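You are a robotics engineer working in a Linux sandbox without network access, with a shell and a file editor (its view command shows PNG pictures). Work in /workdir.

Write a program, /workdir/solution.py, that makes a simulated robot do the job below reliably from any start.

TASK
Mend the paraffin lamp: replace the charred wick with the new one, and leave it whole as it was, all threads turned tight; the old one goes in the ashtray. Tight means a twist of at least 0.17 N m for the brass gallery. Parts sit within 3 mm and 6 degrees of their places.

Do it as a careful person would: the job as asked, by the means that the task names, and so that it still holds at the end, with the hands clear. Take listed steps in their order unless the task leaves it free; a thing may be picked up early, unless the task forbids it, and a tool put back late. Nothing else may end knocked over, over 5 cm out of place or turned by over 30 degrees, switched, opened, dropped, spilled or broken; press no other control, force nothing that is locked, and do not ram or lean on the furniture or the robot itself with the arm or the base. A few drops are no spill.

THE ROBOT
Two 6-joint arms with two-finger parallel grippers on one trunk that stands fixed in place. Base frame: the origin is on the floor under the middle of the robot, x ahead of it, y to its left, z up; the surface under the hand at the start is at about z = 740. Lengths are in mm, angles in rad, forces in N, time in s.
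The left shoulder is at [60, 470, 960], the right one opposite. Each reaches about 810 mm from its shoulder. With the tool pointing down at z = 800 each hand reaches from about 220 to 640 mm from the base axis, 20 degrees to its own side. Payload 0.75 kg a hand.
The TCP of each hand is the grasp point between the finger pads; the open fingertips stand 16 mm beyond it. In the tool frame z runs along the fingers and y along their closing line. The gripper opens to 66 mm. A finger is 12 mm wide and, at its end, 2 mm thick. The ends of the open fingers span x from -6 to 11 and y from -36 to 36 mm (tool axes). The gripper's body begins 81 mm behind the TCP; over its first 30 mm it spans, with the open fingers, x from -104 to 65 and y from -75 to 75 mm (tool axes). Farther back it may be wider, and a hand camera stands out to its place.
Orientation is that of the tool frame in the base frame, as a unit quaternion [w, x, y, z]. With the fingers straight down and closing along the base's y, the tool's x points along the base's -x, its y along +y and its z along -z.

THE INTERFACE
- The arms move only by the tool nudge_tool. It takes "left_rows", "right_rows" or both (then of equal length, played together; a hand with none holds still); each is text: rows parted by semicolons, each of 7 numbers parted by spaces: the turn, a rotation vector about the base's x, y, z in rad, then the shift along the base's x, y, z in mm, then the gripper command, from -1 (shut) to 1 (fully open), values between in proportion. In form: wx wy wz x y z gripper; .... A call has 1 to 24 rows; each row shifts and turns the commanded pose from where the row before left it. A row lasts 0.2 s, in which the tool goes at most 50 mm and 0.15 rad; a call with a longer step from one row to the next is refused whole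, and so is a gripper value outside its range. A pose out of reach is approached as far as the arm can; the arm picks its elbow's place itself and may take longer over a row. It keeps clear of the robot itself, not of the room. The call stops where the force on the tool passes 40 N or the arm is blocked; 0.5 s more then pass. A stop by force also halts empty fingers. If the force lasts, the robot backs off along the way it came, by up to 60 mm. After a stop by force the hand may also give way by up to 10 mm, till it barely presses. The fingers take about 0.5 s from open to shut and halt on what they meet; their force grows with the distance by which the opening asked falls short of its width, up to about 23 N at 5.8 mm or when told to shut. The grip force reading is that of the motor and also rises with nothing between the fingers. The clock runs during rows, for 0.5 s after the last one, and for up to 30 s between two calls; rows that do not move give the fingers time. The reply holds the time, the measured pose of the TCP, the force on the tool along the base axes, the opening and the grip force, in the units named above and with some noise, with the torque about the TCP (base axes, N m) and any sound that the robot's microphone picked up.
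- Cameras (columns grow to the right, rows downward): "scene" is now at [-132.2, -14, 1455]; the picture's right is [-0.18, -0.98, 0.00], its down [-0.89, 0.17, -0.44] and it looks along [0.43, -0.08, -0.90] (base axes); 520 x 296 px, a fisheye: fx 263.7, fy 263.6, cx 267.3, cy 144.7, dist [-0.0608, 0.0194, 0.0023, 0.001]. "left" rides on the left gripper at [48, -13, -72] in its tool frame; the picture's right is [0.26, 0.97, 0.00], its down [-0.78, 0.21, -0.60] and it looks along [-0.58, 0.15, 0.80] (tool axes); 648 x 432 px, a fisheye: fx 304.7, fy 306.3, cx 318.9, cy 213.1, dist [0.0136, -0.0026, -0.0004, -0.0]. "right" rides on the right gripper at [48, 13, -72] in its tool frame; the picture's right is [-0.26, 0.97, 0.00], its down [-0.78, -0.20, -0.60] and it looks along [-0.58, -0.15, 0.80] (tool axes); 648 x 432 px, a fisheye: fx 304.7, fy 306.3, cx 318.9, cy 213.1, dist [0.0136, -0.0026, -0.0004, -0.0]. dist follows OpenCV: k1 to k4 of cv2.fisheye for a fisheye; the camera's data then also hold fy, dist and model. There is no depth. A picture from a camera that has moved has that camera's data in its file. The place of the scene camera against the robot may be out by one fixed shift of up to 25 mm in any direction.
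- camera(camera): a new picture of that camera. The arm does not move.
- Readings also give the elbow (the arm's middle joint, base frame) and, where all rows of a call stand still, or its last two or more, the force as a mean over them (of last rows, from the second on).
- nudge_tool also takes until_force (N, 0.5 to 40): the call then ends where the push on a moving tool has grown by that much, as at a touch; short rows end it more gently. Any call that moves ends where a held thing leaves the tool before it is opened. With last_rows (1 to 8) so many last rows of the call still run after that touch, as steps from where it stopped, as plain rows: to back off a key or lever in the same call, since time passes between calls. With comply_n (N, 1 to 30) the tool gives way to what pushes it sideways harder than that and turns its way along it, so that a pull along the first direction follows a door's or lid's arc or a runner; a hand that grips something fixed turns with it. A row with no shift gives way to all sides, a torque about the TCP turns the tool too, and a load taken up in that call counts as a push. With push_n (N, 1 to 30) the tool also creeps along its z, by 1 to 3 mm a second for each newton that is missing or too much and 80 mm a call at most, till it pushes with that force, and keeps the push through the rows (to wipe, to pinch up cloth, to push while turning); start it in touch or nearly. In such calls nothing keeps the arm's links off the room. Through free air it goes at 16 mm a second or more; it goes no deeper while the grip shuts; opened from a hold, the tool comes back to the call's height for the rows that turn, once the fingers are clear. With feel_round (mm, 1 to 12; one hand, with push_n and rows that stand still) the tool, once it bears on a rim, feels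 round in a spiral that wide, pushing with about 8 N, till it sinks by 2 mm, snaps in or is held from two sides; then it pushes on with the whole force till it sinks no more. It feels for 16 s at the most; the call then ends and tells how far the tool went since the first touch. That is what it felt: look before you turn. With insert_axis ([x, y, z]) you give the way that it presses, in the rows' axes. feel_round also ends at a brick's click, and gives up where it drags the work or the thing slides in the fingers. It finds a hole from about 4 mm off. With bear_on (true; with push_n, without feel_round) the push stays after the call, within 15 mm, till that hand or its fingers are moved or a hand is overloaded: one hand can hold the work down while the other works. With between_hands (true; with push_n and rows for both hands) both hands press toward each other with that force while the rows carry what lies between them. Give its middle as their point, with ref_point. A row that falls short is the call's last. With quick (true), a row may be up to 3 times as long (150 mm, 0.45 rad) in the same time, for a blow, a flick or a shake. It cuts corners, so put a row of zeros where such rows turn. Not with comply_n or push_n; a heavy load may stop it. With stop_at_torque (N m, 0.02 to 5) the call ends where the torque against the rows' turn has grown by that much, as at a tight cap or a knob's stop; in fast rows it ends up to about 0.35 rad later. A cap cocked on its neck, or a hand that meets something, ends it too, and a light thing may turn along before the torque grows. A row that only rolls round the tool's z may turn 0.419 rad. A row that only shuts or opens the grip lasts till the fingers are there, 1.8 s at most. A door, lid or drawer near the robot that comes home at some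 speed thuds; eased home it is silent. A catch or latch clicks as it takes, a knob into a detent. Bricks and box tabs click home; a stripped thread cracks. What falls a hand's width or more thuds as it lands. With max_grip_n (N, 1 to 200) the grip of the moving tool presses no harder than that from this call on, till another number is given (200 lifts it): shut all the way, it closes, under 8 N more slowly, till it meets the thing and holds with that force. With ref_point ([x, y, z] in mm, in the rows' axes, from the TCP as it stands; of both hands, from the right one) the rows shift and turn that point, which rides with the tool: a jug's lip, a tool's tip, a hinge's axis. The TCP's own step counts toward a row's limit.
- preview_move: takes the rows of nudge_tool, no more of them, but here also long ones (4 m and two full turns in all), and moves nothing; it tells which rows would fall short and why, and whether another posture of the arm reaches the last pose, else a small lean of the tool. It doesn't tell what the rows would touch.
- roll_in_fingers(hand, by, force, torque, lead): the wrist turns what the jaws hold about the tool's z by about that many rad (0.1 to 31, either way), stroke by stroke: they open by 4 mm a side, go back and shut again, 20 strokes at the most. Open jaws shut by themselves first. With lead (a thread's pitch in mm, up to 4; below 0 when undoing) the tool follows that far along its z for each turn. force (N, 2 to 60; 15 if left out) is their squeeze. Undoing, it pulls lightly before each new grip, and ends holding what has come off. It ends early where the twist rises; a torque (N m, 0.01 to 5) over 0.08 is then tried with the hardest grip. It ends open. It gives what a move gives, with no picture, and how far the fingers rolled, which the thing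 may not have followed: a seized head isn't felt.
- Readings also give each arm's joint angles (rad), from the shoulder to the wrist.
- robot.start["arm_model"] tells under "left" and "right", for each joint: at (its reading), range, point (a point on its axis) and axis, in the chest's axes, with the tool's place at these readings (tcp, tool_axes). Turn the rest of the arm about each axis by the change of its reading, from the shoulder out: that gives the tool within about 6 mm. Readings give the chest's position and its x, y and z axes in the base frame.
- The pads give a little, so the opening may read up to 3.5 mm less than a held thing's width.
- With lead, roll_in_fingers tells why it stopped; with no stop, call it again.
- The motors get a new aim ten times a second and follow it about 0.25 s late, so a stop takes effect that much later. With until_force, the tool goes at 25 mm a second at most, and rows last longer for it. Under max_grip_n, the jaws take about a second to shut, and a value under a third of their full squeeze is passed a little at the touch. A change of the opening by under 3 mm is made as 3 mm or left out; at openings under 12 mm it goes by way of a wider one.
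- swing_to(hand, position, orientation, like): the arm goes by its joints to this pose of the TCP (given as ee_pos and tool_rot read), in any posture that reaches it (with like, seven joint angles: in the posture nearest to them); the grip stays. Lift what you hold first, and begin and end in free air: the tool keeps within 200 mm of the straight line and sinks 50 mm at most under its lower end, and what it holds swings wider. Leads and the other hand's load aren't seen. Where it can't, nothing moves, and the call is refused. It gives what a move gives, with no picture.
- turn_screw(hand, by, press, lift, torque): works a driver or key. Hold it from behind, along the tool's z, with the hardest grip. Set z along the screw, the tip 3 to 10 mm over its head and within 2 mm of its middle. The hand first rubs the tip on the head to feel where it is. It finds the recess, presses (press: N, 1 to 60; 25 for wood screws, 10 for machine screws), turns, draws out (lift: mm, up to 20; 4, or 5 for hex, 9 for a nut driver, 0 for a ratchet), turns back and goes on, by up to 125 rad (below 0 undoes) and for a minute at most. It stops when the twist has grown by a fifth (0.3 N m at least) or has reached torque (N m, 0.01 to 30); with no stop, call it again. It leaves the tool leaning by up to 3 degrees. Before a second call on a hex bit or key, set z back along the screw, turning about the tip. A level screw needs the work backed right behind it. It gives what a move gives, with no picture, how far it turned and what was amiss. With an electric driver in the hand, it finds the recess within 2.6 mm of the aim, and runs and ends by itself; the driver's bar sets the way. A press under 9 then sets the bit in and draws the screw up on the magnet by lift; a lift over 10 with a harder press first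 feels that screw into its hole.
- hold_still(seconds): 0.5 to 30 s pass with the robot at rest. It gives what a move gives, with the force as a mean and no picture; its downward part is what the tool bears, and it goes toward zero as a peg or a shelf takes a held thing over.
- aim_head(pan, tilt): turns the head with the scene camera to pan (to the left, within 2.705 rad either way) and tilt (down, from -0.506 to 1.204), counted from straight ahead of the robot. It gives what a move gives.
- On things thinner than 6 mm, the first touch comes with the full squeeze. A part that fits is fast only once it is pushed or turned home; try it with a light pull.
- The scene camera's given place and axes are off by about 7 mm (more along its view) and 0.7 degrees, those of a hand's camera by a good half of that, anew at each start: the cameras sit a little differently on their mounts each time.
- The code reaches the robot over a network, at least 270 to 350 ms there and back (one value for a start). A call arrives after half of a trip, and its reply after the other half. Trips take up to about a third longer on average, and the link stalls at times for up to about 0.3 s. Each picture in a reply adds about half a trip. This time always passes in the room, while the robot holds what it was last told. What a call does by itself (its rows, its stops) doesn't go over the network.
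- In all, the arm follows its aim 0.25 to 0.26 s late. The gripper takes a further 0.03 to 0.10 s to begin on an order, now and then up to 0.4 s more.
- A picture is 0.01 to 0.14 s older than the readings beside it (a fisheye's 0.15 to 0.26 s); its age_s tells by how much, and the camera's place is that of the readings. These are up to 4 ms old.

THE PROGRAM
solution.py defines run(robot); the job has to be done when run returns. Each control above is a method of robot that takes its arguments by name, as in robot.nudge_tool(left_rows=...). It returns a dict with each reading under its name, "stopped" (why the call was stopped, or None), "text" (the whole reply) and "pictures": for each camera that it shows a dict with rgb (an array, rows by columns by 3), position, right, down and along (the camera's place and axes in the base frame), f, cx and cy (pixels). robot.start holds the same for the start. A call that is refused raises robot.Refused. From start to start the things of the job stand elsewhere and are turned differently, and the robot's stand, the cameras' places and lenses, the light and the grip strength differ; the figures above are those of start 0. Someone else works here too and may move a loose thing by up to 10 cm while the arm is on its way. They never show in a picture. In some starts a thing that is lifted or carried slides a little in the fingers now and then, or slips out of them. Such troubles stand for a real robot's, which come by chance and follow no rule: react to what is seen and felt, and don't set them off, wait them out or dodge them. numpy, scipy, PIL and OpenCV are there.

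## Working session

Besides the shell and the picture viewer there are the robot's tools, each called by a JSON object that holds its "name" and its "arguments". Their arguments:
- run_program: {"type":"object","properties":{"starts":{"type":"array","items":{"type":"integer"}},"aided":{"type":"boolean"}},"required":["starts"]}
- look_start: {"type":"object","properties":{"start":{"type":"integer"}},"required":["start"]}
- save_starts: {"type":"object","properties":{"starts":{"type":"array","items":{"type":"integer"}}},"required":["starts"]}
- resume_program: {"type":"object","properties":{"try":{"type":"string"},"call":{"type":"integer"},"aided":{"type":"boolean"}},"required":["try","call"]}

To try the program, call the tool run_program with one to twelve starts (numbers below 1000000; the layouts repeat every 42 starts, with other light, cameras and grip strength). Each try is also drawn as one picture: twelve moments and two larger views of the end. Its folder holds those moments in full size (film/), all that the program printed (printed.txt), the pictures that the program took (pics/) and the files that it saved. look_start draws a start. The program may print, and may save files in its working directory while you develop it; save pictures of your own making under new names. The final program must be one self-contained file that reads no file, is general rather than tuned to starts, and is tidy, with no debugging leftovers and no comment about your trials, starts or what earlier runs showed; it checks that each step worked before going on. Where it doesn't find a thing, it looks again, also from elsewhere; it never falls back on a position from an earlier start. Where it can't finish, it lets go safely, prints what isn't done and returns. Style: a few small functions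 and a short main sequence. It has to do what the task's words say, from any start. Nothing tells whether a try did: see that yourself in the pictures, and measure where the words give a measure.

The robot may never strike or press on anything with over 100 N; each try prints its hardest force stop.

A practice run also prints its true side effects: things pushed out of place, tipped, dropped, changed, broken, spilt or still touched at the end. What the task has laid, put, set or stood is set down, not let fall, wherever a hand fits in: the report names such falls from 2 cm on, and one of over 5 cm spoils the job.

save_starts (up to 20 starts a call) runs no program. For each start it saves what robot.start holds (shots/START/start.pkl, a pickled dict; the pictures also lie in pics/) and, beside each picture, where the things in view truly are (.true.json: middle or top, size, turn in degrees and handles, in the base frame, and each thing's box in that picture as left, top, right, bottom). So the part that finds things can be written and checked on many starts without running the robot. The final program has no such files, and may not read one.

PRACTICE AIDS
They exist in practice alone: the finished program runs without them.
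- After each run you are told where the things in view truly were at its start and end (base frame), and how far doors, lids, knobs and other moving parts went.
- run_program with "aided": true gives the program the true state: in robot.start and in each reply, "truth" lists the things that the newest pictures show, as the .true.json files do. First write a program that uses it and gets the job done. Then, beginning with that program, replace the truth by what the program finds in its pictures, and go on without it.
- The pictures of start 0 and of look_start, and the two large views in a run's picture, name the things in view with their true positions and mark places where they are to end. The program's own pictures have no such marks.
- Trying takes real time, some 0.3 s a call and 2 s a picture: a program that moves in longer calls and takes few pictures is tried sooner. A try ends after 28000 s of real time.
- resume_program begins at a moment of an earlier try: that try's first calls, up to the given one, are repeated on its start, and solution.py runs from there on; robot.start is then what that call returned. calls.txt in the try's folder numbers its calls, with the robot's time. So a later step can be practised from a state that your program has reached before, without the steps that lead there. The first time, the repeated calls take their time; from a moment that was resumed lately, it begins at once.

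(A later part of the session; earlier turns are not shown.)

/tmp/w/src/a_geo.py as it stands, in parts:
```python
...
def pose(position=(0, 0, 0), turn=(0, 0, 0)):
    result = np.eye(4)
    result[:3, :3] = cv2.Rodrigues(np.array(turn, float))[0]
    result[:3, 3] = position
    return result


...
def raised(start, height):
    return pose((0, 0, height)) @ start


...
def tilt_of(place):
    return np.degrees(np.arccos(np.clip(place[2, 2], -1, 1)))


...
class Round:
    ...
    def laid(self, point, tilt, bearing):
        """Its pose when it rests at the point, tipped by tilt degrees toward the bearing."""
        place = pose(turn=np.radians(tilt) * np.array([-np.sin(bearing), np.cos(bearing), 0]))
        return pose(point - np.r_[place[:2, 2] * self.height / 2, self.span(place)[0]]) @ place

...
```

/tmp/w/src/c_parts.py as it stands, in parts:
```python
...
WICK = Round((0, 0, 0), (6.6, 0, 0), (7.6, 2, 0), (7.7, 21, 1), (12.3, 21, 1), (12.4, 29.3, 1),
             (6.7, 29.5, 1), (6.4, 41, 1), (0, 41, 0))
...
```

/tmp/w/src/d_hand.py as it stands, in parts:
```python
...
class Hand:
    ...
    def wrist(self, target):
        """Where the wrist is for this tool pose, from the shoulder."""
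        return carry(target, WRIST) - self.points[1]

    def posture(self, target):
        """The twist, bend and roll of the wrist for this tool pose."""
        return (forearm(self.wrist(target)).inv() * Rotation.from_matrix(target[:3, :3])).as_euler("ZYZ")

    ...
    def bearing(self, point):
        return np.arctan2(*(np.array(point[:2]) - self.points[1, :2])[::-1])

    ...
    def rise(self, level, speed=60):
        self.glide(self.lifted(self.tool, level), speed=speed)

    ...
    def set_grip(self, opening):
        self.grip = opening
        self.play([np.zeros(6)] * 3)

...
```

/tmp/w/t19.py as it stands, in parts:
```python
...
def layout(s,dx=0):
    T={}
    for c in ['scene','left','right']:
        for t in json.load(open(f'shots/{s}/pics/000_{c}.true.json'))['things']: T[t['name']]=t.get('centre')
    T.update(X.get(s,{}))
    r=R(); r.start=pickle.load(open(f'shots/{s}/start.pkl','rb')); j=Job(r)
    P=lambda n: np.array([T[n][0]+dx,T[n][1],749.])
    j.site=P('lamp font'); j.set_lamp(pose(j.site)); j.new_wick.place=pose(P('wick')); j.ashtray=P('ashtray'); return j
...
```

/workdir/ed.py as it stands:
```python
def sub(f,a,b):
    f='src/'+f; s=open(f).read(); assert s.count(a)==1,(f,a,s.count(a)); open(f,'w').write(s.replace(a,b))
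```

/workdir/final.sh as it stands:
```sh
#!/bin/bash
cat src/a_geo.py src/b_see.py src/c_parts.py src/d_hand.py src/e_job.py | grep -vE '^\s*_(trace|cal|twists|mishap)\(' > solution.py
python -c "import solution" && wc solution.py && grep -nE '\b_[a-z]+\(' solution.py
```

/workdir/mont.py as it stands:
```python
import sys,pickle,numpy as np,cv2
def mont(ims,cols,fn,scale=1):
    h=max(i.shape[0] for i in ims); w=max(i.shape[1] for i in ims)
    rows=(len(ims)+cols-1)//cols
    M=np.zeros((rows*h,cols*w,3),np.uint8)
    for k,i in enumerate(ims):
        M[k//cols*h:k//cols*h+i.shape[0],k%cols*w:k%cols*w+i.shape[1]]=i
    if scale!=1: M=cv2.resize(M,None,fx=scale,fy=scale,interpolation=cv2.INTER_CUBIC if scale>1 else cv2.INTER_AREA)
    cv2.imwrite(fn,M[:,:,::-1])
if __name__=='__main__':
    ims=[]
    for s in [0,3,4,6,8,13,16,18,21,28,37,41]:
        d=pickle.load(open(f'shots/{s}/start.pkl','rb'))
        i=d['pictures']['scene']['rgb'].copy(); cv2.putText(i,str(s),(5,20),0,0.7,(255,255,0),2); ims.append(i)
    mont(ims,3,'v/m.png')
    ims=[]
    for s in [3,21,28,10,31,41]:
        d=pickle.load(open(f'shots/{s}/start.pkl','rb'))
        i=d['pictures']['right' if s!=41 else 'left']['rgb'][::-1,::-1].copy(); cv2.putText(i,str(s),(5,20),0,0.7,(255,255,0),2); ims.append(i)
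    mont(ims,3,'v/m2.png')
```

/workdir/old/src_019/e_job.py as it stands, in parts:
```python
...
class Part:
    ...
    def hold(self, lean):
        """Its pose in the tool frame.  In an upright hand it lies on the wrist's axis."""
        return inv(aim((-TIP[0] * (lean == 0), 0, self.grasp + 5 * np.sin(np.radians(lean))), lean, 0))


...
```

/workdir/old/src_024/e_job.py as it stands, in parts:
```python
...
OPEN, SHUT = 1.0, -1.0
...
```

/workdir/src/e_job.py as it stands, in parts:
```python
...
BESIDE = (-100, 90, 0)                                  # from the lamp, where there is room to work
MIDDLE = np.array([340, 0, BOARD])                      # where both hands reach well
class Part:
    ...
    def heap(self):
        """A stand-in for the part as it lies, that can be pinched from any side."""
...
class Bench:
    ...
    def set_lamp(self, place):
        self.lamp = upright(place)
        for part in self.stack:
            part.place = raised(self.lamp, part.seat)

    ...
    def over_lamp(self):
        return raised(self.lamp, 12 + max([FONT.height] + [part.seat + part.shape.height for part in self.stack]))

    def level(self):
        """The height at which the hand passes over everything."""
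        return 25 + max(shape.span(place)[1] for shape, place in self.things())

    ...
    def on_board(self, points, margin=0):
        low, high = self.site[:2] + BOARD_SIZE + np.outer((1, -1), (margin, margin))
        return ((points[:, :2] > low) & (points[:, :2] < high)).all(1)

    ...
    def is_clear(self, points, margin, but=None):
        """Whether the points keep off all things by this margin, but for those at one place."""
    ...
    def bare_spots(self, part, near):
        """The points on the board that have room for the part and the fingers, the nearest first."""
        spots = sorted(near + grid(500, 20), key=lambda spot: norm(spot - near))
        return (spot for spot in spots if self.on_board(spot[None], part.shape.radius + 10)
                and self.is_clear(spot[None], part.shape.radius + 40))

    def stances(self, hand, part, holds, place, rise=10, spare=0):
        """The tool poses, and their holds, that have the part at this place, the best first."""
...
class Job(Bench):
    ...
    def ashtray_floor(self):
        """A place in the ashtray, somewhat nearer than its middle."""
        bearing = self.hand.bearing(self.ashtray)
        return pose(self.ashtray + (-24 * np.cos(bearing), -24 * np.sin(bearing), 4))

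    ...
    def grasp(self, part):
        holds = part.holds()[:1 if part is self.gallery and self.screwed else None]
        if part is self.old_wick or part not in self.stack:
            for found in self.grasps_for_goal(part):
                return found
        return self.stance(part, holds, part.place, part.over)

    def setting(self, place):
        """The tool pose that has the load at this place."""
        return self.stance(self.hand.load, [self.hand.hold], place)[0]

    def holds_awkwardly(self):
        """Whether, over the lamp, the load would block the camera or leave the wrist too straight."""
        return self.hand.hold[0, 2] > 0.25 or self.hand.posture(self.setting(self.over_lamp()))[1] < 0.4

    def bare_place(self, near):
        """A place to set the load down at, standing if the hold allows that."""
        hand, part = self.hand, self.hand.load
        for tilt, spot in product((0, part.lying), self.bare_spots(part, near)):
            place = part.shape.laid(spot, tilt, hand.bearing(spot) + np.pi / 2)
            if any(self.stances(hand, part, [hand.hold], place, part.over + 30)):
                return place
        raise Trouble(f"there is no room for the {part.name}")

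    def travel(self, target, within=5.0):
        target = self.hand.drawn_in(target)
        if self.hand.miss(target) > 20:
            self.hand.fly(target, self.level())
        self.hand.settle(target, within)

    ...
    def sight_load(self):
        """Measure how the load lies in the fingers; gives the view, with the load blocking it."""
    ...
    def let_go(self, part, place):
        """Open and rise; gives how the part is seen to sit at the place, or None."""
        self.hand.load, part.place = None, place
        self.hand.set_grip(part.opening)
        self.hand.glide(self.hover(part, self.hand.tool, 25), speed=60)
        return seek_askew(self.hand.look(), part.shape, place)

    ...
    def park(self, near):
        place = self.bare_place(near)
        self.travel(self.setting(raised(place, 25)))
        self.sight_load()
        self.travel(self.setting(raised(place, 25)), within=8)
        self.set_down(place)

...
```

```bash
cd /workdir && awk '/held thing left/{f=1} f' runs/035_start40/trace.txt | grep -vE " lower \[|truth (burner|opal|brass|lamp|charred|dish|ashtray|glass)|travel foot|straddle foot" | cut -c1-175 | head -90
```

```text
   [102] !! nudge_tool stopped=stopped in row 8 (left hand): the held thing left the tool; the commanded pose is now the measured one ['stopped in row 8 (left hand): the held 
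the left hand was stopped in row 8 (left hand): the held thing left the tool; the commanded pose is now the measured one
   [104] MISHAP t=196
   [108] fit GALLERY at [467.  180.  828.8] d=[0.7 0.2 2.7] tilt 0.2 sup 0.51/0.40 n 278 (0.6s)
   [108] fit GALLERY at [466.8 180.  829.1] d=[0.5 0.1 3. ] tilt 0.5 sup 0.51/0.49 n 279 (2.5s)
   [108] recover foot [423.2 212.  961.4] z [ -0.3   0.4 -57.3] j6 0.052 w 65.5 F [5.8, -3.8, -1.9] T [-0.01, -0.09, -0.04]
   [111] fit GALLERY at [466.8 180.  830.7] d=[0.4 0.2 4.6] tilt 0.6 sup 0.62/0.45 n 488 (0.9s)
   [111] fit GALLERY at [466.7 180.  830.7] d=[0.4 0.1 4.6] tilt 0.8 sup 0.62/0.42 n 487 (4.2s)
   [121] lower -> -1.3 foot [464.8 182.4 849.4] z [  0.1  -0.3 -57.3] j6 0.047 w 65.5 F [-0.4, -0.5, 0.7] T [0.09, -0.06, -0.01]
   [122] shut_on foot [464.2 181.6 849.4] z [  0.1  -0.3 -57.3] j6 0.047 w 51.5 F [0.7, -1.1, 1.4] T [0.2, -0.03, 0.0]
   [126] fit GALLERY at [375.4 366.  776. ] d=[ 2.4 -0.9  1.8] tilt 6.6 sup 0.59/0.00 n 766 (0.3s)
   [126] sight_load foot [375.4 366.  776. ] z [  0.2  -0.  -57.3] j6 0.051 w 51.5 F [-4.8, 0.8, -1.1] T [0.04, -0.12, 0.02]
      hold [-2.5 -0.1 33.7] [  6.4   0.1 -56.9] change [ 2.5 -0.1  1.8] 6.4
   [134] lower -> 2.3 foot [372.7 364.6 750.6] z [ -6.    2.1 -56.9] j6 0.063 w 51.5 F [-5.0, 1.7, 1.0] T [0.09, -0.22, 0.03]
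   [137] fit GALLERY at [372.6 364.2 749.6] d=[-0.  -0.4 -1. ] tilt 0.6 sup 0.59/0.36 n 542 (0.2s)
   [137] fit GALLERY at [372.6 364.2 749.6] d=[-0.1 -0.4 -1. ] tilt 0.7 sup 0.58/0.00 n 542 (0.4s)
   [137] park foot [370.  365.7 809.2] z [ -6.4   2.3 -56.9] j6 0.063 w 65.5 F [2.9, 0.0, -2.4] T [-0.06, 0.16, -0.1]
== [137] t=248 step 5 attempt cone
   [139] fit WITH_CONE at [464.6 180.6 750.3] d=[-1.8  0.8  0.4] tilt 0.6 sup 0.56/0.00 n 571 (0.4s)
   [145] lower -> 0.8 foot [464.2 180.9 850.5] z [  3.4  -2.8 -57.1] j6 0.045 w 65.5 F [-2.3, 1.6, 0.1] T [0.11, 0.03, 0.04]
   [146] shut_on foot [463.5 181.4 850.5] z [  3.2  -2.6 -57.2] j6 0.045 w 31.5 F [-6.7, 3.5, 0.5] T [-0.02, -0.12, 0.02]
   [150] fit CONE at [525.5 349.1 772. ] d=[ 2.6 -0.5 -1. ] tilt 0.5 sup 0.59/0.00 n 326 (0.2s)
   [150] sight_load foot [525.5 349.1 772. ] z [  4.6  -1.3 -57.1] j6 0.047 w 31.5 F [-4.4, 2.2, -1.4] T [0.02, -0.08, -0.1]
      hold [ 1.5  0.2 24.1] [ -4.8  -0.6 -57.1] change [ 2.7  0.2 -1. ] 0.7
   [161] lower -> 0.9 foot [525.  343.6 749.1] z [  4.6  -2.1 -57.1] j6 0.054 w 31.5 F [-6.4, 2.1, 9.6] T [0.14, 0.06, -0.01]
   [164] fit CONE at [523.9 343.6 750.2] d=[-1.1  0.   1.1] tilt 0.4 sup 0.66/0.00 n 315 (0.2s)
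   [164] fit CONE at [523.9 343.5 750.2] d=[-1.1 -0.   1.1] tilt 0.5 sup 0.66/0.00 n 315 (0.2s)
   [164] park foot [522.5 343.8 793.4] z [  3.9  -2.1 -57.1] j6 0.059 w 66.0 F [10.8, -2.2, -3.1] T [0.08, 0.09, 0.02]
== [164] t=286 step 6 attempt charred wick
   [166] fit WICK at [378.3  65.9 748.9] d=[-50.   -8.1   2.3] tilt 0.1 sup 0.51/0.40 n 63 (0.4s)
   [168] blue [338.3 -23.8 749. ]
   [170] fit WITH_WICK at [465.3 179.8 750.1] d=[ 0.7 -0.8 -0.2] tilt 0.3 sup 0.66/0.30 n 545 (0.4s)
   [178] lower -> -0.0 foot [466.9 179.2 845.4] z [ 12.   -9.2 -55.3] j6 0.047 w 42.1 F [2.0, -0.5, 1.1] T [0.04, 0.15, -0.07]
   [179] shut_on foot [467.5 178.8 845.5] z [ 12.2  -9.3 -55.2] j6 0.047 w 23.5 F [-0.1, 0.5, -0.4] T [0.02, -0.16, -0.04]
   [182] fit WICK at [327.8  -1.9 800.3] d=[ 1.6 -0.9  0.3] tilt 4.4 sup 0.59/0.00 n 187 (0.1s)
   [182] sight_load foot [327.8  -1.9 800.3] z [  7.2 -13.1 -55.3] j6 0.045 w 23.5 F [-6.5, 9.1, 0.1] T [-0.06, -0.07, 0.08]
      hold [ 9.1  0.9 39.3] [-10.9  -1.6 -56.2] change [1.5 0.9 0.3] 4.3
   [182] blue [337.3 -21.8 749. ]
   [193] lower -> 0.5 foot [325.4  -0.7 754. ] z [  4.1 -10.3 -56.2] j6 0.023 w 23.5 F [-2.8, 4.1, 2.3] T [-0.14, 0.0, -0.01]
   [196] fit WICK at [324.9  -0.1 752.4] d=[-0.5  0.6 -1.6] tilt 0.4 sup 0.72/0.00 n 165 (0.1s)
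   [196] fit WICK at [324.9   0.  752.7] d=[-0.6  0.7 -1.4] tilt 0.5 sup 0.72/0.00 n 165 (0.2s)
   [196] throw_away foot [325.7  -0.9 812.7] z [  3.9  -9.7 -56.3] j6 0.028 w 42.3 F [3.4, -4.7, -2.9] T [0.1, 0.08, -0.03]
== [196] t=334 step 7 attempt new wick
   [199] fit WICK at [377.8  67.1 752. ] d=[-0.5  1.2  3.2] tilt 0.6 sup 0.55/0.52 n 174 (0.1s)
   [205] lower -> 0.5 foot [378.9  65.1 777.8] z [  9.4 -12.1 -55.2] j6 0.044 w 42.3 F [-0.5, -1.0, -0.2] T [-0.03, -0.13, -0.01]
      [206] truth wick [382.0, 64.0, 770.0] yaw 38.0 tilt 1 foot 749.0
   [206] shut_on foot [379.5  64.7 777.6] z [  9.6 -12.3 -55.1] j6 0.051 w 23.7 F [0.8, -1.5, 0.2] T [-0.08, -0.2, -0.01]
      [207] truth wick [381.0, 66.0, 791.0] yaw 38.0 tilt 1 foot 770.0
      [208] truth wick [420.0, 64.0, 903.0] yaw -47.0 tilt 23 foot 877.0
      [209] truth wick [440.0, 58.0, 793.0] yaw -109.0 tilt 32 foot 769.0
      [210] truth wick [443.0, 59.0, 789.0] yaw -109.0 tilt 36 foot 764.0
      [211] truth wick [444.0, 57.0, 788.0] yaw -108.0 tilt 36 foot 763.0
      [212] truth wick [444.0, 57.0, 779.0] yaw -108.0 tilt 36 foot 754.0
      [213] truth wick [442.0, 60.0, 770.0] yaw -108.0 tilt 36 foot 745.0
      [214] truth wick [442.0, 58.0, 770.0] yaw -108.0 tilt 36 foot 745.0
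      [216] truth wick [444.0, 57.0, 769.0] yaw -109.0 tilt 36 foot 744.0
      [219] truth wick [444.0, 57.0, 769.0] yaw -109.0 tilt 37 foot 744.0
      [220] truth wick [444.0, 57.0, 769.0] yaw -108.0 tilt 37 foot 744.0
   [220] lower -> 1.2 foot [450.2  53.1 755.3] z [ 17.4 -11.  -53.5] j6 -2.351 w 23.7 F [-1.6, 1.9, 2.9] T [0.1, 0.05, 0.05]
      [221] truth wick [436.0, 64.0, 761.0] yaw -113.0 tilt 74 foot 740.0
   [223] SCATTER new wick to [424.8  65.5 749. ] bearing 155
   [227] fit WICK at [378.9  67.4 750.7] d=[0.6 1.5 1.9] tilt 0.1 sup 0.16/0.14 n 178 (0.1s)
   [227] fit WICK at [324.2  -3.5 751.6] d=[-54.1 -69.3   2.8] tilt 0.5 sup 0.67/0.21 n 164 (0.2s)
   [229] fit WICK at [425.9  69.3 749.1] d=[11.7  6.3  2.4] tilt 0.4 sup 0.41/0.34 n 84 (0.3s)
   [229] fit WICK at [449.2  55.8 755.3] d=[15.1 -7.1  1.7] tilt 74.5 sup 0.68/0.49 n 79 (3.5s)
   [231] fit WICK at [449.2  55.1 755.2] d=[ -3.3 -11.4  -0.7] tilt 73.5 sup 0.72/0.40 n 123 (0.6s)
the left hand can't get at [449.  55. 755.]
   [239] lower -> -0.5 foot [431.6  64.2 754.4] z [ -3.3  -5.6 -56.9] j6 -1.133 w 52.9 F [-0.1, -0.7, 1.0] T [0.09, 0.05, -0.03]
      [240] truth wick [436.0, 64.0, 761.0] yaw -113.0 tilt 75 foot 740.0
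      [241] truth wick [369.0, 267.0, 887.0] yaw -37.0 tilt 77 foot 866.0
      [242] truth wick [367.0, 268.0, 797.0] yaw -37.0 tilt 77 foot 776.0
      [243] truth wick [372.0, 270.0, 792.0] yaw -36.0 tilt 76 foot 772.0
      [244] truth wick [373.0, 270.0, 786.0] yaw -36.0 tilt 76 foot 765.0
      [245] truth wick [372.0, 269.0, 777.0] yaw -36.0 tilt 75 foot 756.0
      [246] truth wick [370.0, 270.0, 766.0] yaw -35.0 tilt 75 foot 746.0
      [247] truth wick [369.0, 270.0, 763.0] yaw -35.0 tilt 75 foot 742.0
      [248] truth wick [369.0, 270.0, 761.0] yaw -35.0 tilt 75 foot 740.0
      [251] truth wick [371.0, 269.0, 761.0] yaw -35.0 tilt 75 foot 740.0
   [251] lower -> 0.0 foot [368.  269.8 748.3] z [  4.3  -3.3 -57. ] j6 0.051 w 40.9 F [1.7, -0.1, -0.3] T [-0.01, 0.12, -0.07]
      [252] truth wick [372.0, 269.0, 761.0] yaw -35.0 tilt 75 foot 740.0
      [254] truth wick [374.0, 267.0, 891.0] yaw -35.0 tilt 75 foot 870.0
   [254] MISHAP t=447
      [257] truth wick [315.0, 302.0, 931.0] yaw -37.0 tilt 75 foot 912.0
   [258] fit WICK at [288.5  33.  739.8] d=[-115.8 -234.3   -6.9] tilt 0.0 sup 0.33/0.29 n 40 (0.3s)
   [258] fit WICK at [269.4 498.7 746.8] d=[-154.7  231.5   -6.8] tilt 80.2 sup 0.37/0.32 n 69 (3.3s)
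      [259] truth wick [260.0, 494.0, 832.0] yaw 4.0 tilt 75 foot 812.0
   [260] fit WICK at [322.4 513.6 755.4] d=[12.8 14.9  6.2] tilt 77.0 sup 0.32/0.30 n 138 (0.6s)
      [261] truth wick [304.0, 395.0, 925.0] yaw -21.0 tilt 75 foot 906.0
      [262] truth wick [305.0, 395.0, 925.0] yaw -21.0 tilt 75 foot 906.0
   [262] fit WICK at [235.8 317.3 740.1] d=[-166.6  -53.2   -6. ] tilt 0.1 sup 0.44/0.36 n 49 (0.3s)
```

```bash
cd /workdir && for s in 21 28 33 42; do echo "== $s"; grep -B5 "isn't to be seen in the fingers" runs/035_start$s/trace.txt | grep -E "fit CHIM|truth glass|travel foot" | cut -c1-150; done
```

```text
== 21
      [559] truth glass chimney [229.0, 244.0, 966.0] yaw 36.0 tilt 30 foot 900.0
      [560] truth glass chimney [313.0, 227.0, 837.0] yaw 92.0 tilt 2 foot 781.0
   [560] travel foot [325.8 220.2 776.4] z [ 27.6 -37.1 -33.8] j6 -2.793 w 30.7 F [-2.2, -0.2, 1.5] T [0.07, 0.06, 0.11]
   [561] fit CHIMNEY at [321.9 223.4 777.4] d=[-3.9  3.2  1. ] tilt 1.0 sup 0.29/0.28 n 379 (0.4s)
   [561] fit CHIMNEY at [321.9 223.4 777.4] d=[-3.9  3.2  1. ] tilt 1.0 sup 0.29/0.27 n 379 (0.5s)
== 28
      [783] truth glass chimney [312.0, -68.0, 934.0] yaw -168.0 tilt 103 foot 889.0
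      [784] truth glass chimney [312.0, -51.0, 806.0] yaw -123.0 tilt 94 foot 769.0
   [784] travel foot [345.7 -68.2 807.2] z [-15.2  10.8 -54.2] j6 -1.866 w 31.7 F [-5.0, -7.7, -0.1] T [0.16, -0.01, -0.02]
   [785] fit CHIMNEY at [346.4 -69.3 807.3] d=[ 0.6 -1.2  0.1] tilt 93.1 sup 0.25/0.17 n 356 (0.4s)
   [785] fit CHIMNEY at [346.4 -69.3 807.3] d=[ 0.6 -1.2  0.1] tilt 93.1 sup 0.25/0.18 n 356 (0.4s)
      [787] truth glass chimney [312.0, -55.0, 806.0] yaw -123.0 tilt 95 foot 769.0
      [788] truth glass chimney [316.0, -50.0, 804.0] yaw -123.0 tilt 95 foot 766.0
   [788] travel foot [349.4 -67.9 807. ] z [-12.6  12.3 -54.5] j6 -1.866 w 31.7 F [-3.8, -5.5, 0.0] T [0.1, -0.1, 0.11]
   [789] fit CHIMNEY at [349.8 -69.7 808.7] d=[ 0.5 -1.8  1.8] tilt 95.6 sup 0.24/0.23 n 358 (0.4s)
   [789] fit CHIMNEY at [349.8 -69.7 808.7] d=[ 0.5 -1.8  1.8] tilt 95.6 sup 0.24/0.23 n 358 (0.4s)
      [792] truth glass chimney [314.0, -49.0, 803.0] yaw -123.0 tilt 95 foot 766.0
   [792] travel foot [347.9 -67.  806.4] z [-12.7  12.3 -54.5] j6 -1.869 w 31.7 F [-4.6, -5.0, 0.3] T [0.15, 0.01, -0.14]
      [793] truth glass chimney [314.0, -50.0, 803.0] yaw -123.0 tilt 95 foot 766.0
   [793] fit CHIMNEY at [348.2 -68.5 808.3] d=[ 0.3 -1.5  1.8] tilt 95.6 sup 0.24/0.23 n 355 (0.4s)
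   [793] fit CHIMNEY at [348.2 -68.5 808.3] d=[ 0.3 -1.5  1.8] tilt 95.6 sup 0.24/0.17 n 355 (0.5s)
      [795] truth glass chimney [312.0, -52.0, 806.0] yaw -123.0 tilt 95 foot 769.0
   [795] travel foot [345.9 -69.3 810.3] z [-12.6  12.7 -54.4] j6 -1.869 w 31.7 F [-1.9, -3.3, 0.5] T [-0.08, -0.04, -0.03]
   [796] fit CHIMNEY at [346.6 -71.5 812.2] d=[ 0.6 -2.2  1.9] tilt 95.4 sup 0.25/0.23 n 361 (0.4s)
   [796] fit CHIMNEY at [346.6 -71.5 812.2] d=[ 0.6 -2.2  1.9] tilt 95.4 sup 0.25/0.18 n 361 (0.5s)
== 33
      [655] truth glass chimney [391.0, 179.0, 951.0] yaw -116.0 tilt 15 foot 889.0
      [656] truth glass chimney [369.0, 161.0, 836.0] yaw -120.0 tilt 8 foot 776.0
   [656] travel foot [371.  168.9 774.9] z [ -0.4  46.5 -33.5] j6 -0.583 w 30.7 F [3.4, -7.1, -0.5] T [0.04, -0.12, 0.06]
   [657] fit CHIMNEY at [372.3 165.9 773.9] d=[ 1.3 -2.9 -1. ] tilt 1.8 sup 0.17/0.17 n 383 (0.3s)
   [657] fit CHIMNEY at [370.9 153.3 772.4] d=[ -0.1 -15.5  -2.5] tilt 4.5 sup 0.25/0.25 n 381 (0.5s)
      [660] truth glass chimney [369.0, 163.0, 843.0] yaw -121.0 tilt 8 foot 783.0
      [661] truth glass chimney [370.0, 162.0, 835.0] yaw -121.0 tilt 9 foot 775.0
   [661] travel foot [371.6 171.1 774.4] z [ -0.1  47.  -32.7] j6 -0.586 w 30.7 F [-8.0, 12.1, 0.1] T [-0.14, -0.22, 0.02]
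   [662] fit CHIMNEY at [372.7 168.3 773.2] d=[ 1.1 -2.9 -1.1] tilt 2.7 sup 0.18/0.17 n 383 (0.3s)
   [662] fit CHIMNEY at [371.3 155.5 771.8] d=[ -0.3 -15.6  -2.6] tilt 3.7 sup 0.25/0.24 n 381 (0.5s)
      [777] truth glass chimney [374.0, 168.0, 828.0] yaw 33.0 tilt 2 foot 773.0
   [777] travel foot [372.5 169.5 774. ] z [ 26.9 -38.7 -32.6] j6 -2.710 w 33.0 F [-1.2, 2.2, -2.3] T [-0.15, -0.04, -0.02]
      [778] truth glass chimney [373.0, 168.0, 828.0] yaw 33.0 tilt 2 foot 772.0
   [778] fit CHIMNEY at [372.6 170.9 773. ] d=[ 0.1  1.4 -1. ] tilt 0.7 sup 0.24/0.23 n 375 (0.3s)
   [778] fit CHIMNEY at [372.6 170.9 773. ] d=[ 0.1  1.4 -1. ] tilt 0.7 sup 0.24/0.23 n 375 (0.4s)
      [780] truth glass chimney [370.0, 170.0, 829.0] yaw 33.0 tilt 2 foot 773.0
   [780] travel foot [368.5 171.6 774.8] z [ 26.4 -38.6 -33.1] j6 -2.681 w 32.9 F [-2.0, 0.9, -1.6] T [-0.06, -0.13, -0.08]
   [781] fit CHIMNEY at [369.2 172.5 774.2] d=[ 0.7  0.8 -0.6] tilt 0.9 sup 0.28/0.26 n 372 (0.3s)
   [781] fit CHIMNEY at [369.2 172.5 774.2] d=[ 0.7  0.8 -0.6] tilt 0.9 sup 0.28/0.21 n 372 (0.4s)
== 42
      [531] truth glass chimney [323.0, 220.0, 841.0] yaw -92.0 tilt 1 foot 785.0
      [532] truth glass chimney [319.0, 221.0, 828.0] yaw -92.0 tilt 2 foot 772.0
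   [532] travel foot [312.3 220.9 770.8] z [ 25.6 -39.  -33.2] j6 -2.819 w 32.8 F [0.9, -1.4, -9.1] T [-0.1, -0.1, -0.07]
   [533] fit CHIMNEY at [311.4 221.  772.5] d=[-0.8  0.1  1.7] tilt 0.8 sup 0.29/0.29 n 390 (0.4s)
   [533] fit CHIMNEY at [309.7 223.5 772.7] d=[-2.6  2.6  1.8] tilt 1.9 sup 0.29/0.28 n 395 (0.5s)
      [535] truth glass chimney [317.0, 221.0, 832.0] yaw -92.0 tilt 2 foot 775.0
   [535] travel foot [310.  220.5 774.2] z [ 25.7 -38.9 -33.3] j6 -2.798 w 32.8 F [-0.6, 1.1, 1.6] T [0.19, 0.12, 0.05]
      [536] truth glass chimney [317.0, 220.0, 832.0] yaw -92.0 tilt 2 foot 776.0
   [536] fit CHIMNEY at [308.8 221.  775.9] d=[-1.2  0.5  1.7] tilt 0.9 sup 0.33/0.33 n 390 (0.4s)
   [536] fit CHIMNEY at [308.8 221.  775.9] d=[-1.2  0.5  1.7] tilt 0.9 sup 0.33/0.33 n 390 (0.5s)
      [640] truth glass chimney [320.0, 220.0, 808.0] yaw -47.0 tilt 97 foot 765.0
      [641] truth glass chimney [320.0, 218.0, 799.0] yaw -47.0 tilt 99 foot 756.0
   [641] travel foot [274.7 181.1 806.3] z [-22.4 -21.3 -48.2] j6 -2.356 w 32.3 F [-1.9, -0.2, -0.2] T [0.16, 0.11, 0.0]
   [642] fit CHIMNEY at [275.4 178.3 804.8] d=[ 0.7 -2.7 -1.5] tilt 96.5 sup 0.30/0.21 n 393 (0.4s)
   [642] fit CHIMNEY at [275.3 178.4 804.8] d=[ 0.7 -2.7 -1.5] tilt 96.5 sup 0.30/0.21 n 392 (0.5s)
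      [681] truth glass chimney [302.0, 165.0, 936.0] yaw -134.0 tilt 62 foot 882.0
      [682] truth glass chimney [324.0, 218.0, 829.0] yaw -163.0 tilt 1 foot 773.0
   [682] travel foot [314.5 219.8 774.7] z [ 24.8 -39.4 -33.5] j6 -2.744 w 32.2 F [1.2, -0.6, 1.3] T [0.14, 0.09, 0.06]
   [683] fit CHIMNEY at [316.2 219.5 773.4] d=[ 1.7 -0.3 -1.3] tilt 0.3 sup 0.30/0.22 n 359 (0.3s)
   [683] fit CHIMNEY at [316.2 219.5 773.4] d=[ 1.7 -0.3 -1.3] tilt 0.3 sup 0.30/0.22 n 359 (0.4s)
      [685] truth glass chimney [322.0, 220.0, 828.0] yaw -161.0 tilt 1 foot 772.0
   [685] travel foot [312.7 221.4 773.4] z [ 26.2 -38.8 -33.1] j6 -2.819 w 32.2 F [-1.5, 1.8, 2.3] T [0.14, 0.09, 0.05]
      [686] truth glass chimney [323.0, 219.0, 828.0] yaw -161.0 tilt 1 foot 773.0
   [686] fit CHIMNEY at [315.  221.1 771.9] d=[ 2.3 -0.3 -1.5] tilt 0.8 sup 0.34/0.00 n 360 (0.3s)
   [686] fit CHIMNEY at [315.  221.1 771.9] d=[ 2.3 -0.3 -1.5] tilt 0.8 sup 0.34/0.00 n 360 (0.4s)
```

```bash
cd /workdir && cat fits.py | head -30; cat vv.py | head -30
```

```text
import sys,pickle,cv2,numpy as np
from mont import mont
S=pickle.load(open(sys.argv[1]+'/shots.pkl','rb')); sel=sys.argv[2] if len(sys.argv)>2 else ''
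if ':' in sel: a,b=map(int,sel.split(':')); S=[s for s in S if a<=int(s[0].split()[0])<=b]
elif sel: S=[s for s in S if any(x in s[0] for x in sel.split(','))]
mont([cv2.imdecode(b,1)[:,:,::-1] for t,b in S][:18],min(6,len(S)),'v/a.png',float(sys.argv[3]) if len(sys.argv)>3 else .8); print(len(S))
import json,cv2,time,numpy as np,glob,pickle,sys
for f in ('a_geo','b_see','c_parts','d_hand','e_job'): exec(open(f'src/{f}.py').read())
np.set_printoptions(precision=1,suppress=True,linewidth=200)
from mont import mont
def load(f):
    p=json.load(open(f)); p['rgb']=cv2.imread(f[:-5]+'.png')[:,:,::-1].copy(); return p
def fits(run,shape=None,n=None):
    js=[(f,json.load(open(f))) for f in sorted(glob.glob(run+'/pics/*.json')) if 'true' not in f]; out=[]
    for v in pickle.load(open(run+'/views.pkl','rb')):
        if shape and v['shape']!=shape or n and v['n']!=n or not v['pic']: continue
        f=[f for f,j in js if np.allclose(j['position'],v['pic']['position'],atol=.06) and np.allclose(j['along'],v['pic']['along'],atol=2e-3)][-1]
        w=View(load(f),v['camera'],[(Fingers(g) if s=='Fingers' else globals()[s],p) for s,g,p in v['screens']]); w.d=v; w.f=f; out.append(w)
    return out
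def rings(w,place,R,s=6,pad=30):
    im=cv2.resize((255*(w.rgb/255.)**.7).astype(np.uint8),None,fx=s,fy=s,interpolation=cv2.INTER_CUBIC); a=np.linspace(0,2*np.pi,48); A=[]
    for k,(r,z) in enumerate(R):
        U=w.project(carry(place,np.c_[r*np.cos(a),r*np.sin(a),0*a+z])); A+=list(U)
        for u in U: cv2.circle(im,tuple(np.round((u+.5)*s-.5).astype(int)),1,[(0,255,255),(255,0,255),(0,255,0),(255,255,255),(0,0,255)][k%5],-1)
    lo=np.maximum(np.min(A,0)-pad,0).astype(int)*s; hi=(np.max(A,0)+pad).astype(int)*s
    return im[lo[1]:hi[1],lo[0]:hi[0]][::-1,::-1]
```

```bash
cd /workdir && python - <<'E'
from ed import sub
sub('e_job.py','''            hand.set_grip(part.opening)
        hand.rise(self.level())
        if hand.load and afresh:''','''            hand.set_grip(max(hand.grip, part.opening))
        hand.rise(self.level())
        if hand.load and afresh:''')
sub('e_job.py','''        self.travel(self.setting(raised(place, 25)))
        self.sight_load()
''','''        self.travel(self.setting(raised(place, 25)))
        with suppress(Trouble):
            self.sight_load()
''')
sub('e_job.py','''        """A place to set the load down at, standing if the hold allows that."""
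        hand, part = self.hand, self.hand.load
        for tilt, spot in product((0, part.lying), self.bare_spots(part, near)):
            place = part.shape.laid(spot, tilt, hand.bearing(spot) + np.pi / 2)
            if any(self.stances(hand, part, [hand.hold], place, part.over + 30)):
                return place
''','''        """A place to set the load down at: standing if the hold allows that, else with its top
        toward the arm, from where it can be taken anew."""
        hand, part = self.hand, self.hand.load
        for tilt, spot in product((0, part.lying), self.bare_spots(part, near)):
            for turn in (2.4, -2.4, 1.6, -1.6) if tilt else (0,):
                place = part.shape.laid(spot, tilt, hand.bearing(spot) + turn)
                if any(self.stances(hand, part, [hand.hold], place, part.over + 30)):
                    return place
''')
sub('e_job.py','''        """Whether, over the lamp, the load would block the camera or leave the wrist too straight."""
        return self.hand.hold[0, 2] > 0.25 or self.hand.posture(self.setting(self.over_lamp()))[1] < 0.4
''','''        """Whether the load would block the camera, can't be set upright or needs too straight a wrist."""
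        across, _, along = self.hand.hold[:3, 2]
        return across > 0.25 or along > -0.55 or self.hand.posture(self.setting(self.over_lamp()))[1] < 0.4
''')
E
cat > t57.py <<'E'
from t19 import *
import collections
which=sys.argv[1]; rng=np.random.default_rng(int(sys.argv[2])); C=collections.Counter(); t0=time.time()
lean=lambda H: int(round(np.degrees(np.arctan2(-H[0,2],-H[2,2]))))
for s in range(int(sys.argv[2])%2,42,2):
  for rep in range(2):
    j=layout(s); home=j.new_wick.place[:3,3].copy()
    for p in j.covers: p.place=pose(j.site+p.spot)
    j.screwed=False; j.old_wick.place=j.ashtray_floor()
    if which=='chimney': j.stack=[j.new_wick,*j.covers[:2]]; p=j.covers[2]
    else: j.stack=[]; p=j.new_wick
    j.set_lamp(j.lamp); p.place=None; S=p.shape
    while True:
        a,b=rng.uniform(0,6.3,2); e=np.array([np.cos(a),np.sin(a),0])
        c=home+rng.uniform(40,100)*e if S is WICK else j.site+np.array(p.spot)*rng.uniform(.2,1)+rng.uniform(0,90)*e
        u=np.array([np.cos(b),np.sin(b),0]); line=c+np.outer(np.linspace(-.5,.5,7),u*S.height)
        if j.on_board(line,10).all() and j.is_clear(line+(0,0,10),S.radius+1): break
    p.place=S.laid(c,p.lying,b); h=j.hand; log=[]; ok=False
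    try:
        for k in range(4):
            try: h.hold=j.grasp(p)[1]
            except OutOfReach:
                hp=p.heap()
                if hp.opening>OPEN: raise
                h.hold=j.grasp(hp)[1]; h.load=hp; q=j.bare_place(j.site+BESIDE); h.load=None; p.place=S.laid(q[:3,3],p.lying,rng.uniform(0,6.3)); log.append('pinch'); continue
            h.load=p; p.place=None; log.append(lean(h.hold))
            try: awk=j.holds_awkwardly(); near=j.site+BESIDE
            except OutOfReach: awk=True; near=MIDDLE; log.append('oor')
            if not awk: ok=True; break
            p.place=j.bare_place(near); h.load=None; log.append('up' if tilt_of(p.place)<5 else 'lie')
    except Trouble as e: log.append(str(e))
    C[ok,sum(isinstance(x,int) for x in log)]+=1
    if not ok or len(log)>4: print(s,(c-j.site)[:2],round(np.degrees(b)),ok,log,flush=True)
print(C,time.time()-t0)
E
(timeout 560 python t57.py chimney 0 > /tmp/c0.txt &); timeout 560 python t57.py wick 1 > /tmp/w1.txt; sleep 15; cat /tmp/c0.txt /tmp/w1.txt | cut -c1-170
```

```text
0 [ 59. 286.] 338 True [115, 'lie', -45, 'up', 10]
0 [ 65. 250.] 12 True [115, 'lie', -45, 'up', 10]
2 [ 56. 119.] 195 True [115, 'lie', -45, 'up', 10]
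4 [ 20. 213.] 116 True [85, 'lie', -45, 'up', 10]
6 [-17. 163.] 321 True [75, 'lie', -45, 'up', 10]
6 [ 77. 289.] 301 True [115, 'lie', -45, 'up', 10]
8 [ 43. 148.] 21 True [105, 'lie', -55, 'up', 10]
10 [  6. 215.] 345 True [85, 'lie', -45, 'up', 10]
12 [ 30. 269.] 195 True [85, 'lie', -45, 'up', 10]
14 [ 48. 225.] 6 True [105, 'lie', -45, 'up', 10]
14 [ 67. 290.] 24 True [115, 'lie', -45, 'up', 10]
18 [ 44. 110.] 202 True [-115, 'lie', 95, 'lie', -55, 'up', 10]
20 [-45. 119.] 328 True [115, 'lie', -45, 'up', 10]
20 [ 85. 170.] 236 True [95, 'lie', -45, 'up', 10]
22 [ 67. 297.] 46 True [115, 'lie', -45, 'up', 10]
22 [ 33. 256.] 346 True [105, 'lie', -45, 'up', 10]
28 [ 70. 282.] 292 True [-65, 'lie', -45, 'up', 10]
30 [ 62. 181.] 301 True [105, 'lie', -45, 'up', 10]
30 [ 79. 196.] 282 True [85, 'lie', -45, 'up', 10]
32 [ 38. 220.] 151 True [-75, 'lie', -45, 'up', 10]
34 [ 30. 169.] 34 True [-65, 'lie', -45, 'up', 10]
36 [-15. 188.] 155 True [-85, 'lie', -45, 'up', 10]
36 [-22. 178.] 298 True [105, 'lie', -45, 'up', 10]
38 [ 47. 213.] 159 True [-65, 'lie', -55, 'up', 10]
40 [ 57. 305.] 175 True [85, 'lie', -45, 'up', 10]
Counter({(True, 3): 24, (True, 2): 17, (True, 4): 1}) 21.90330147743225
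3 [ -11. -116.] 54 True ['pinch', 75, 'lie', 55, 'up', 15]
3 [-115.  -82.] 213 True [85, 'lie', 55, 'up', 15]
5 [-105. -155.] 298 True ['pinch', -65, 'lie', 45, 'up', 15]
7 [  32. -167.] 252 True ['pinch', -55, 'lie', 45, 'up', 15]
7 [-14. -73.] 162 False ["the left hand can't get at [456.   7. 749.]"]
9 [ -85. -105.] 73 True [75, 'lie', 55, 'up', 15]
9 [-123. -190.] 190 True [-55, 'lie', 55, 'up', 15]
11 [-82.  60.] 142 True [-65, 'lie', 45, 'up', 15]
13 [-53. -78.] 340 True [-115, 'lie', 45, 'up', 15]
13 [  49. -113.] 274 False ["the left hand can't get at [519. -33. 749.]"]
15 [ -23. -137.] 103 True ['pinch', -55, 'lie', 45, 'up', 15]
17 [-81. -49.] 361 True [95, 'lie', 55, 'up', 15]
17 [  -9. -173.] 219 True [95, 'lie', 55, 'up', 15]
19 [  39. -107.] 161 True [85, 'lie', 45, 'up', 15]
21 [  23. -109.] 259 True [85, 'lie', 45, 'up', 15]
21 [  22. -116.] 17 True [75, 'lie', 45, 'up', 15]
23 [ -24. -114.] 344 True [-55, 'lie', 55, 'up', 15]
23 [-48. -83.] 43 True [85, 'lie', 55, 'up', 15]
25 [-67. -57.] 104 True [-105, 'lie', -35, 'up', 15]
27 [-125. -112.] 150 True [-55, 'lie', 55, 'up', 15]
31 [-104.   34.] 208 True [85, 'lie', 55, 'up', 15]
33 [-137.  -89.] 281 True [75, 'lie', 45, 'up', 15]
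37 [-77. -67.] 44 True [75, 'lie', 55, 'up', 15]
39 [-106.  -35.] 36 True [75, 'lie', 55, 'up', 15]
Counter({(True, 3): 22, (True, 2): 16, (False, 0): 2, (True, 1): 2}) 30.899513244628906
```

```bash
cd /workdir && cat src/{a_geo,b_see,c_parts,d_hand,e_job}.py x7.py dev.py > solution.py; python -c "import solution"; cp -r src old/src_036
```

```text
(no output)
```

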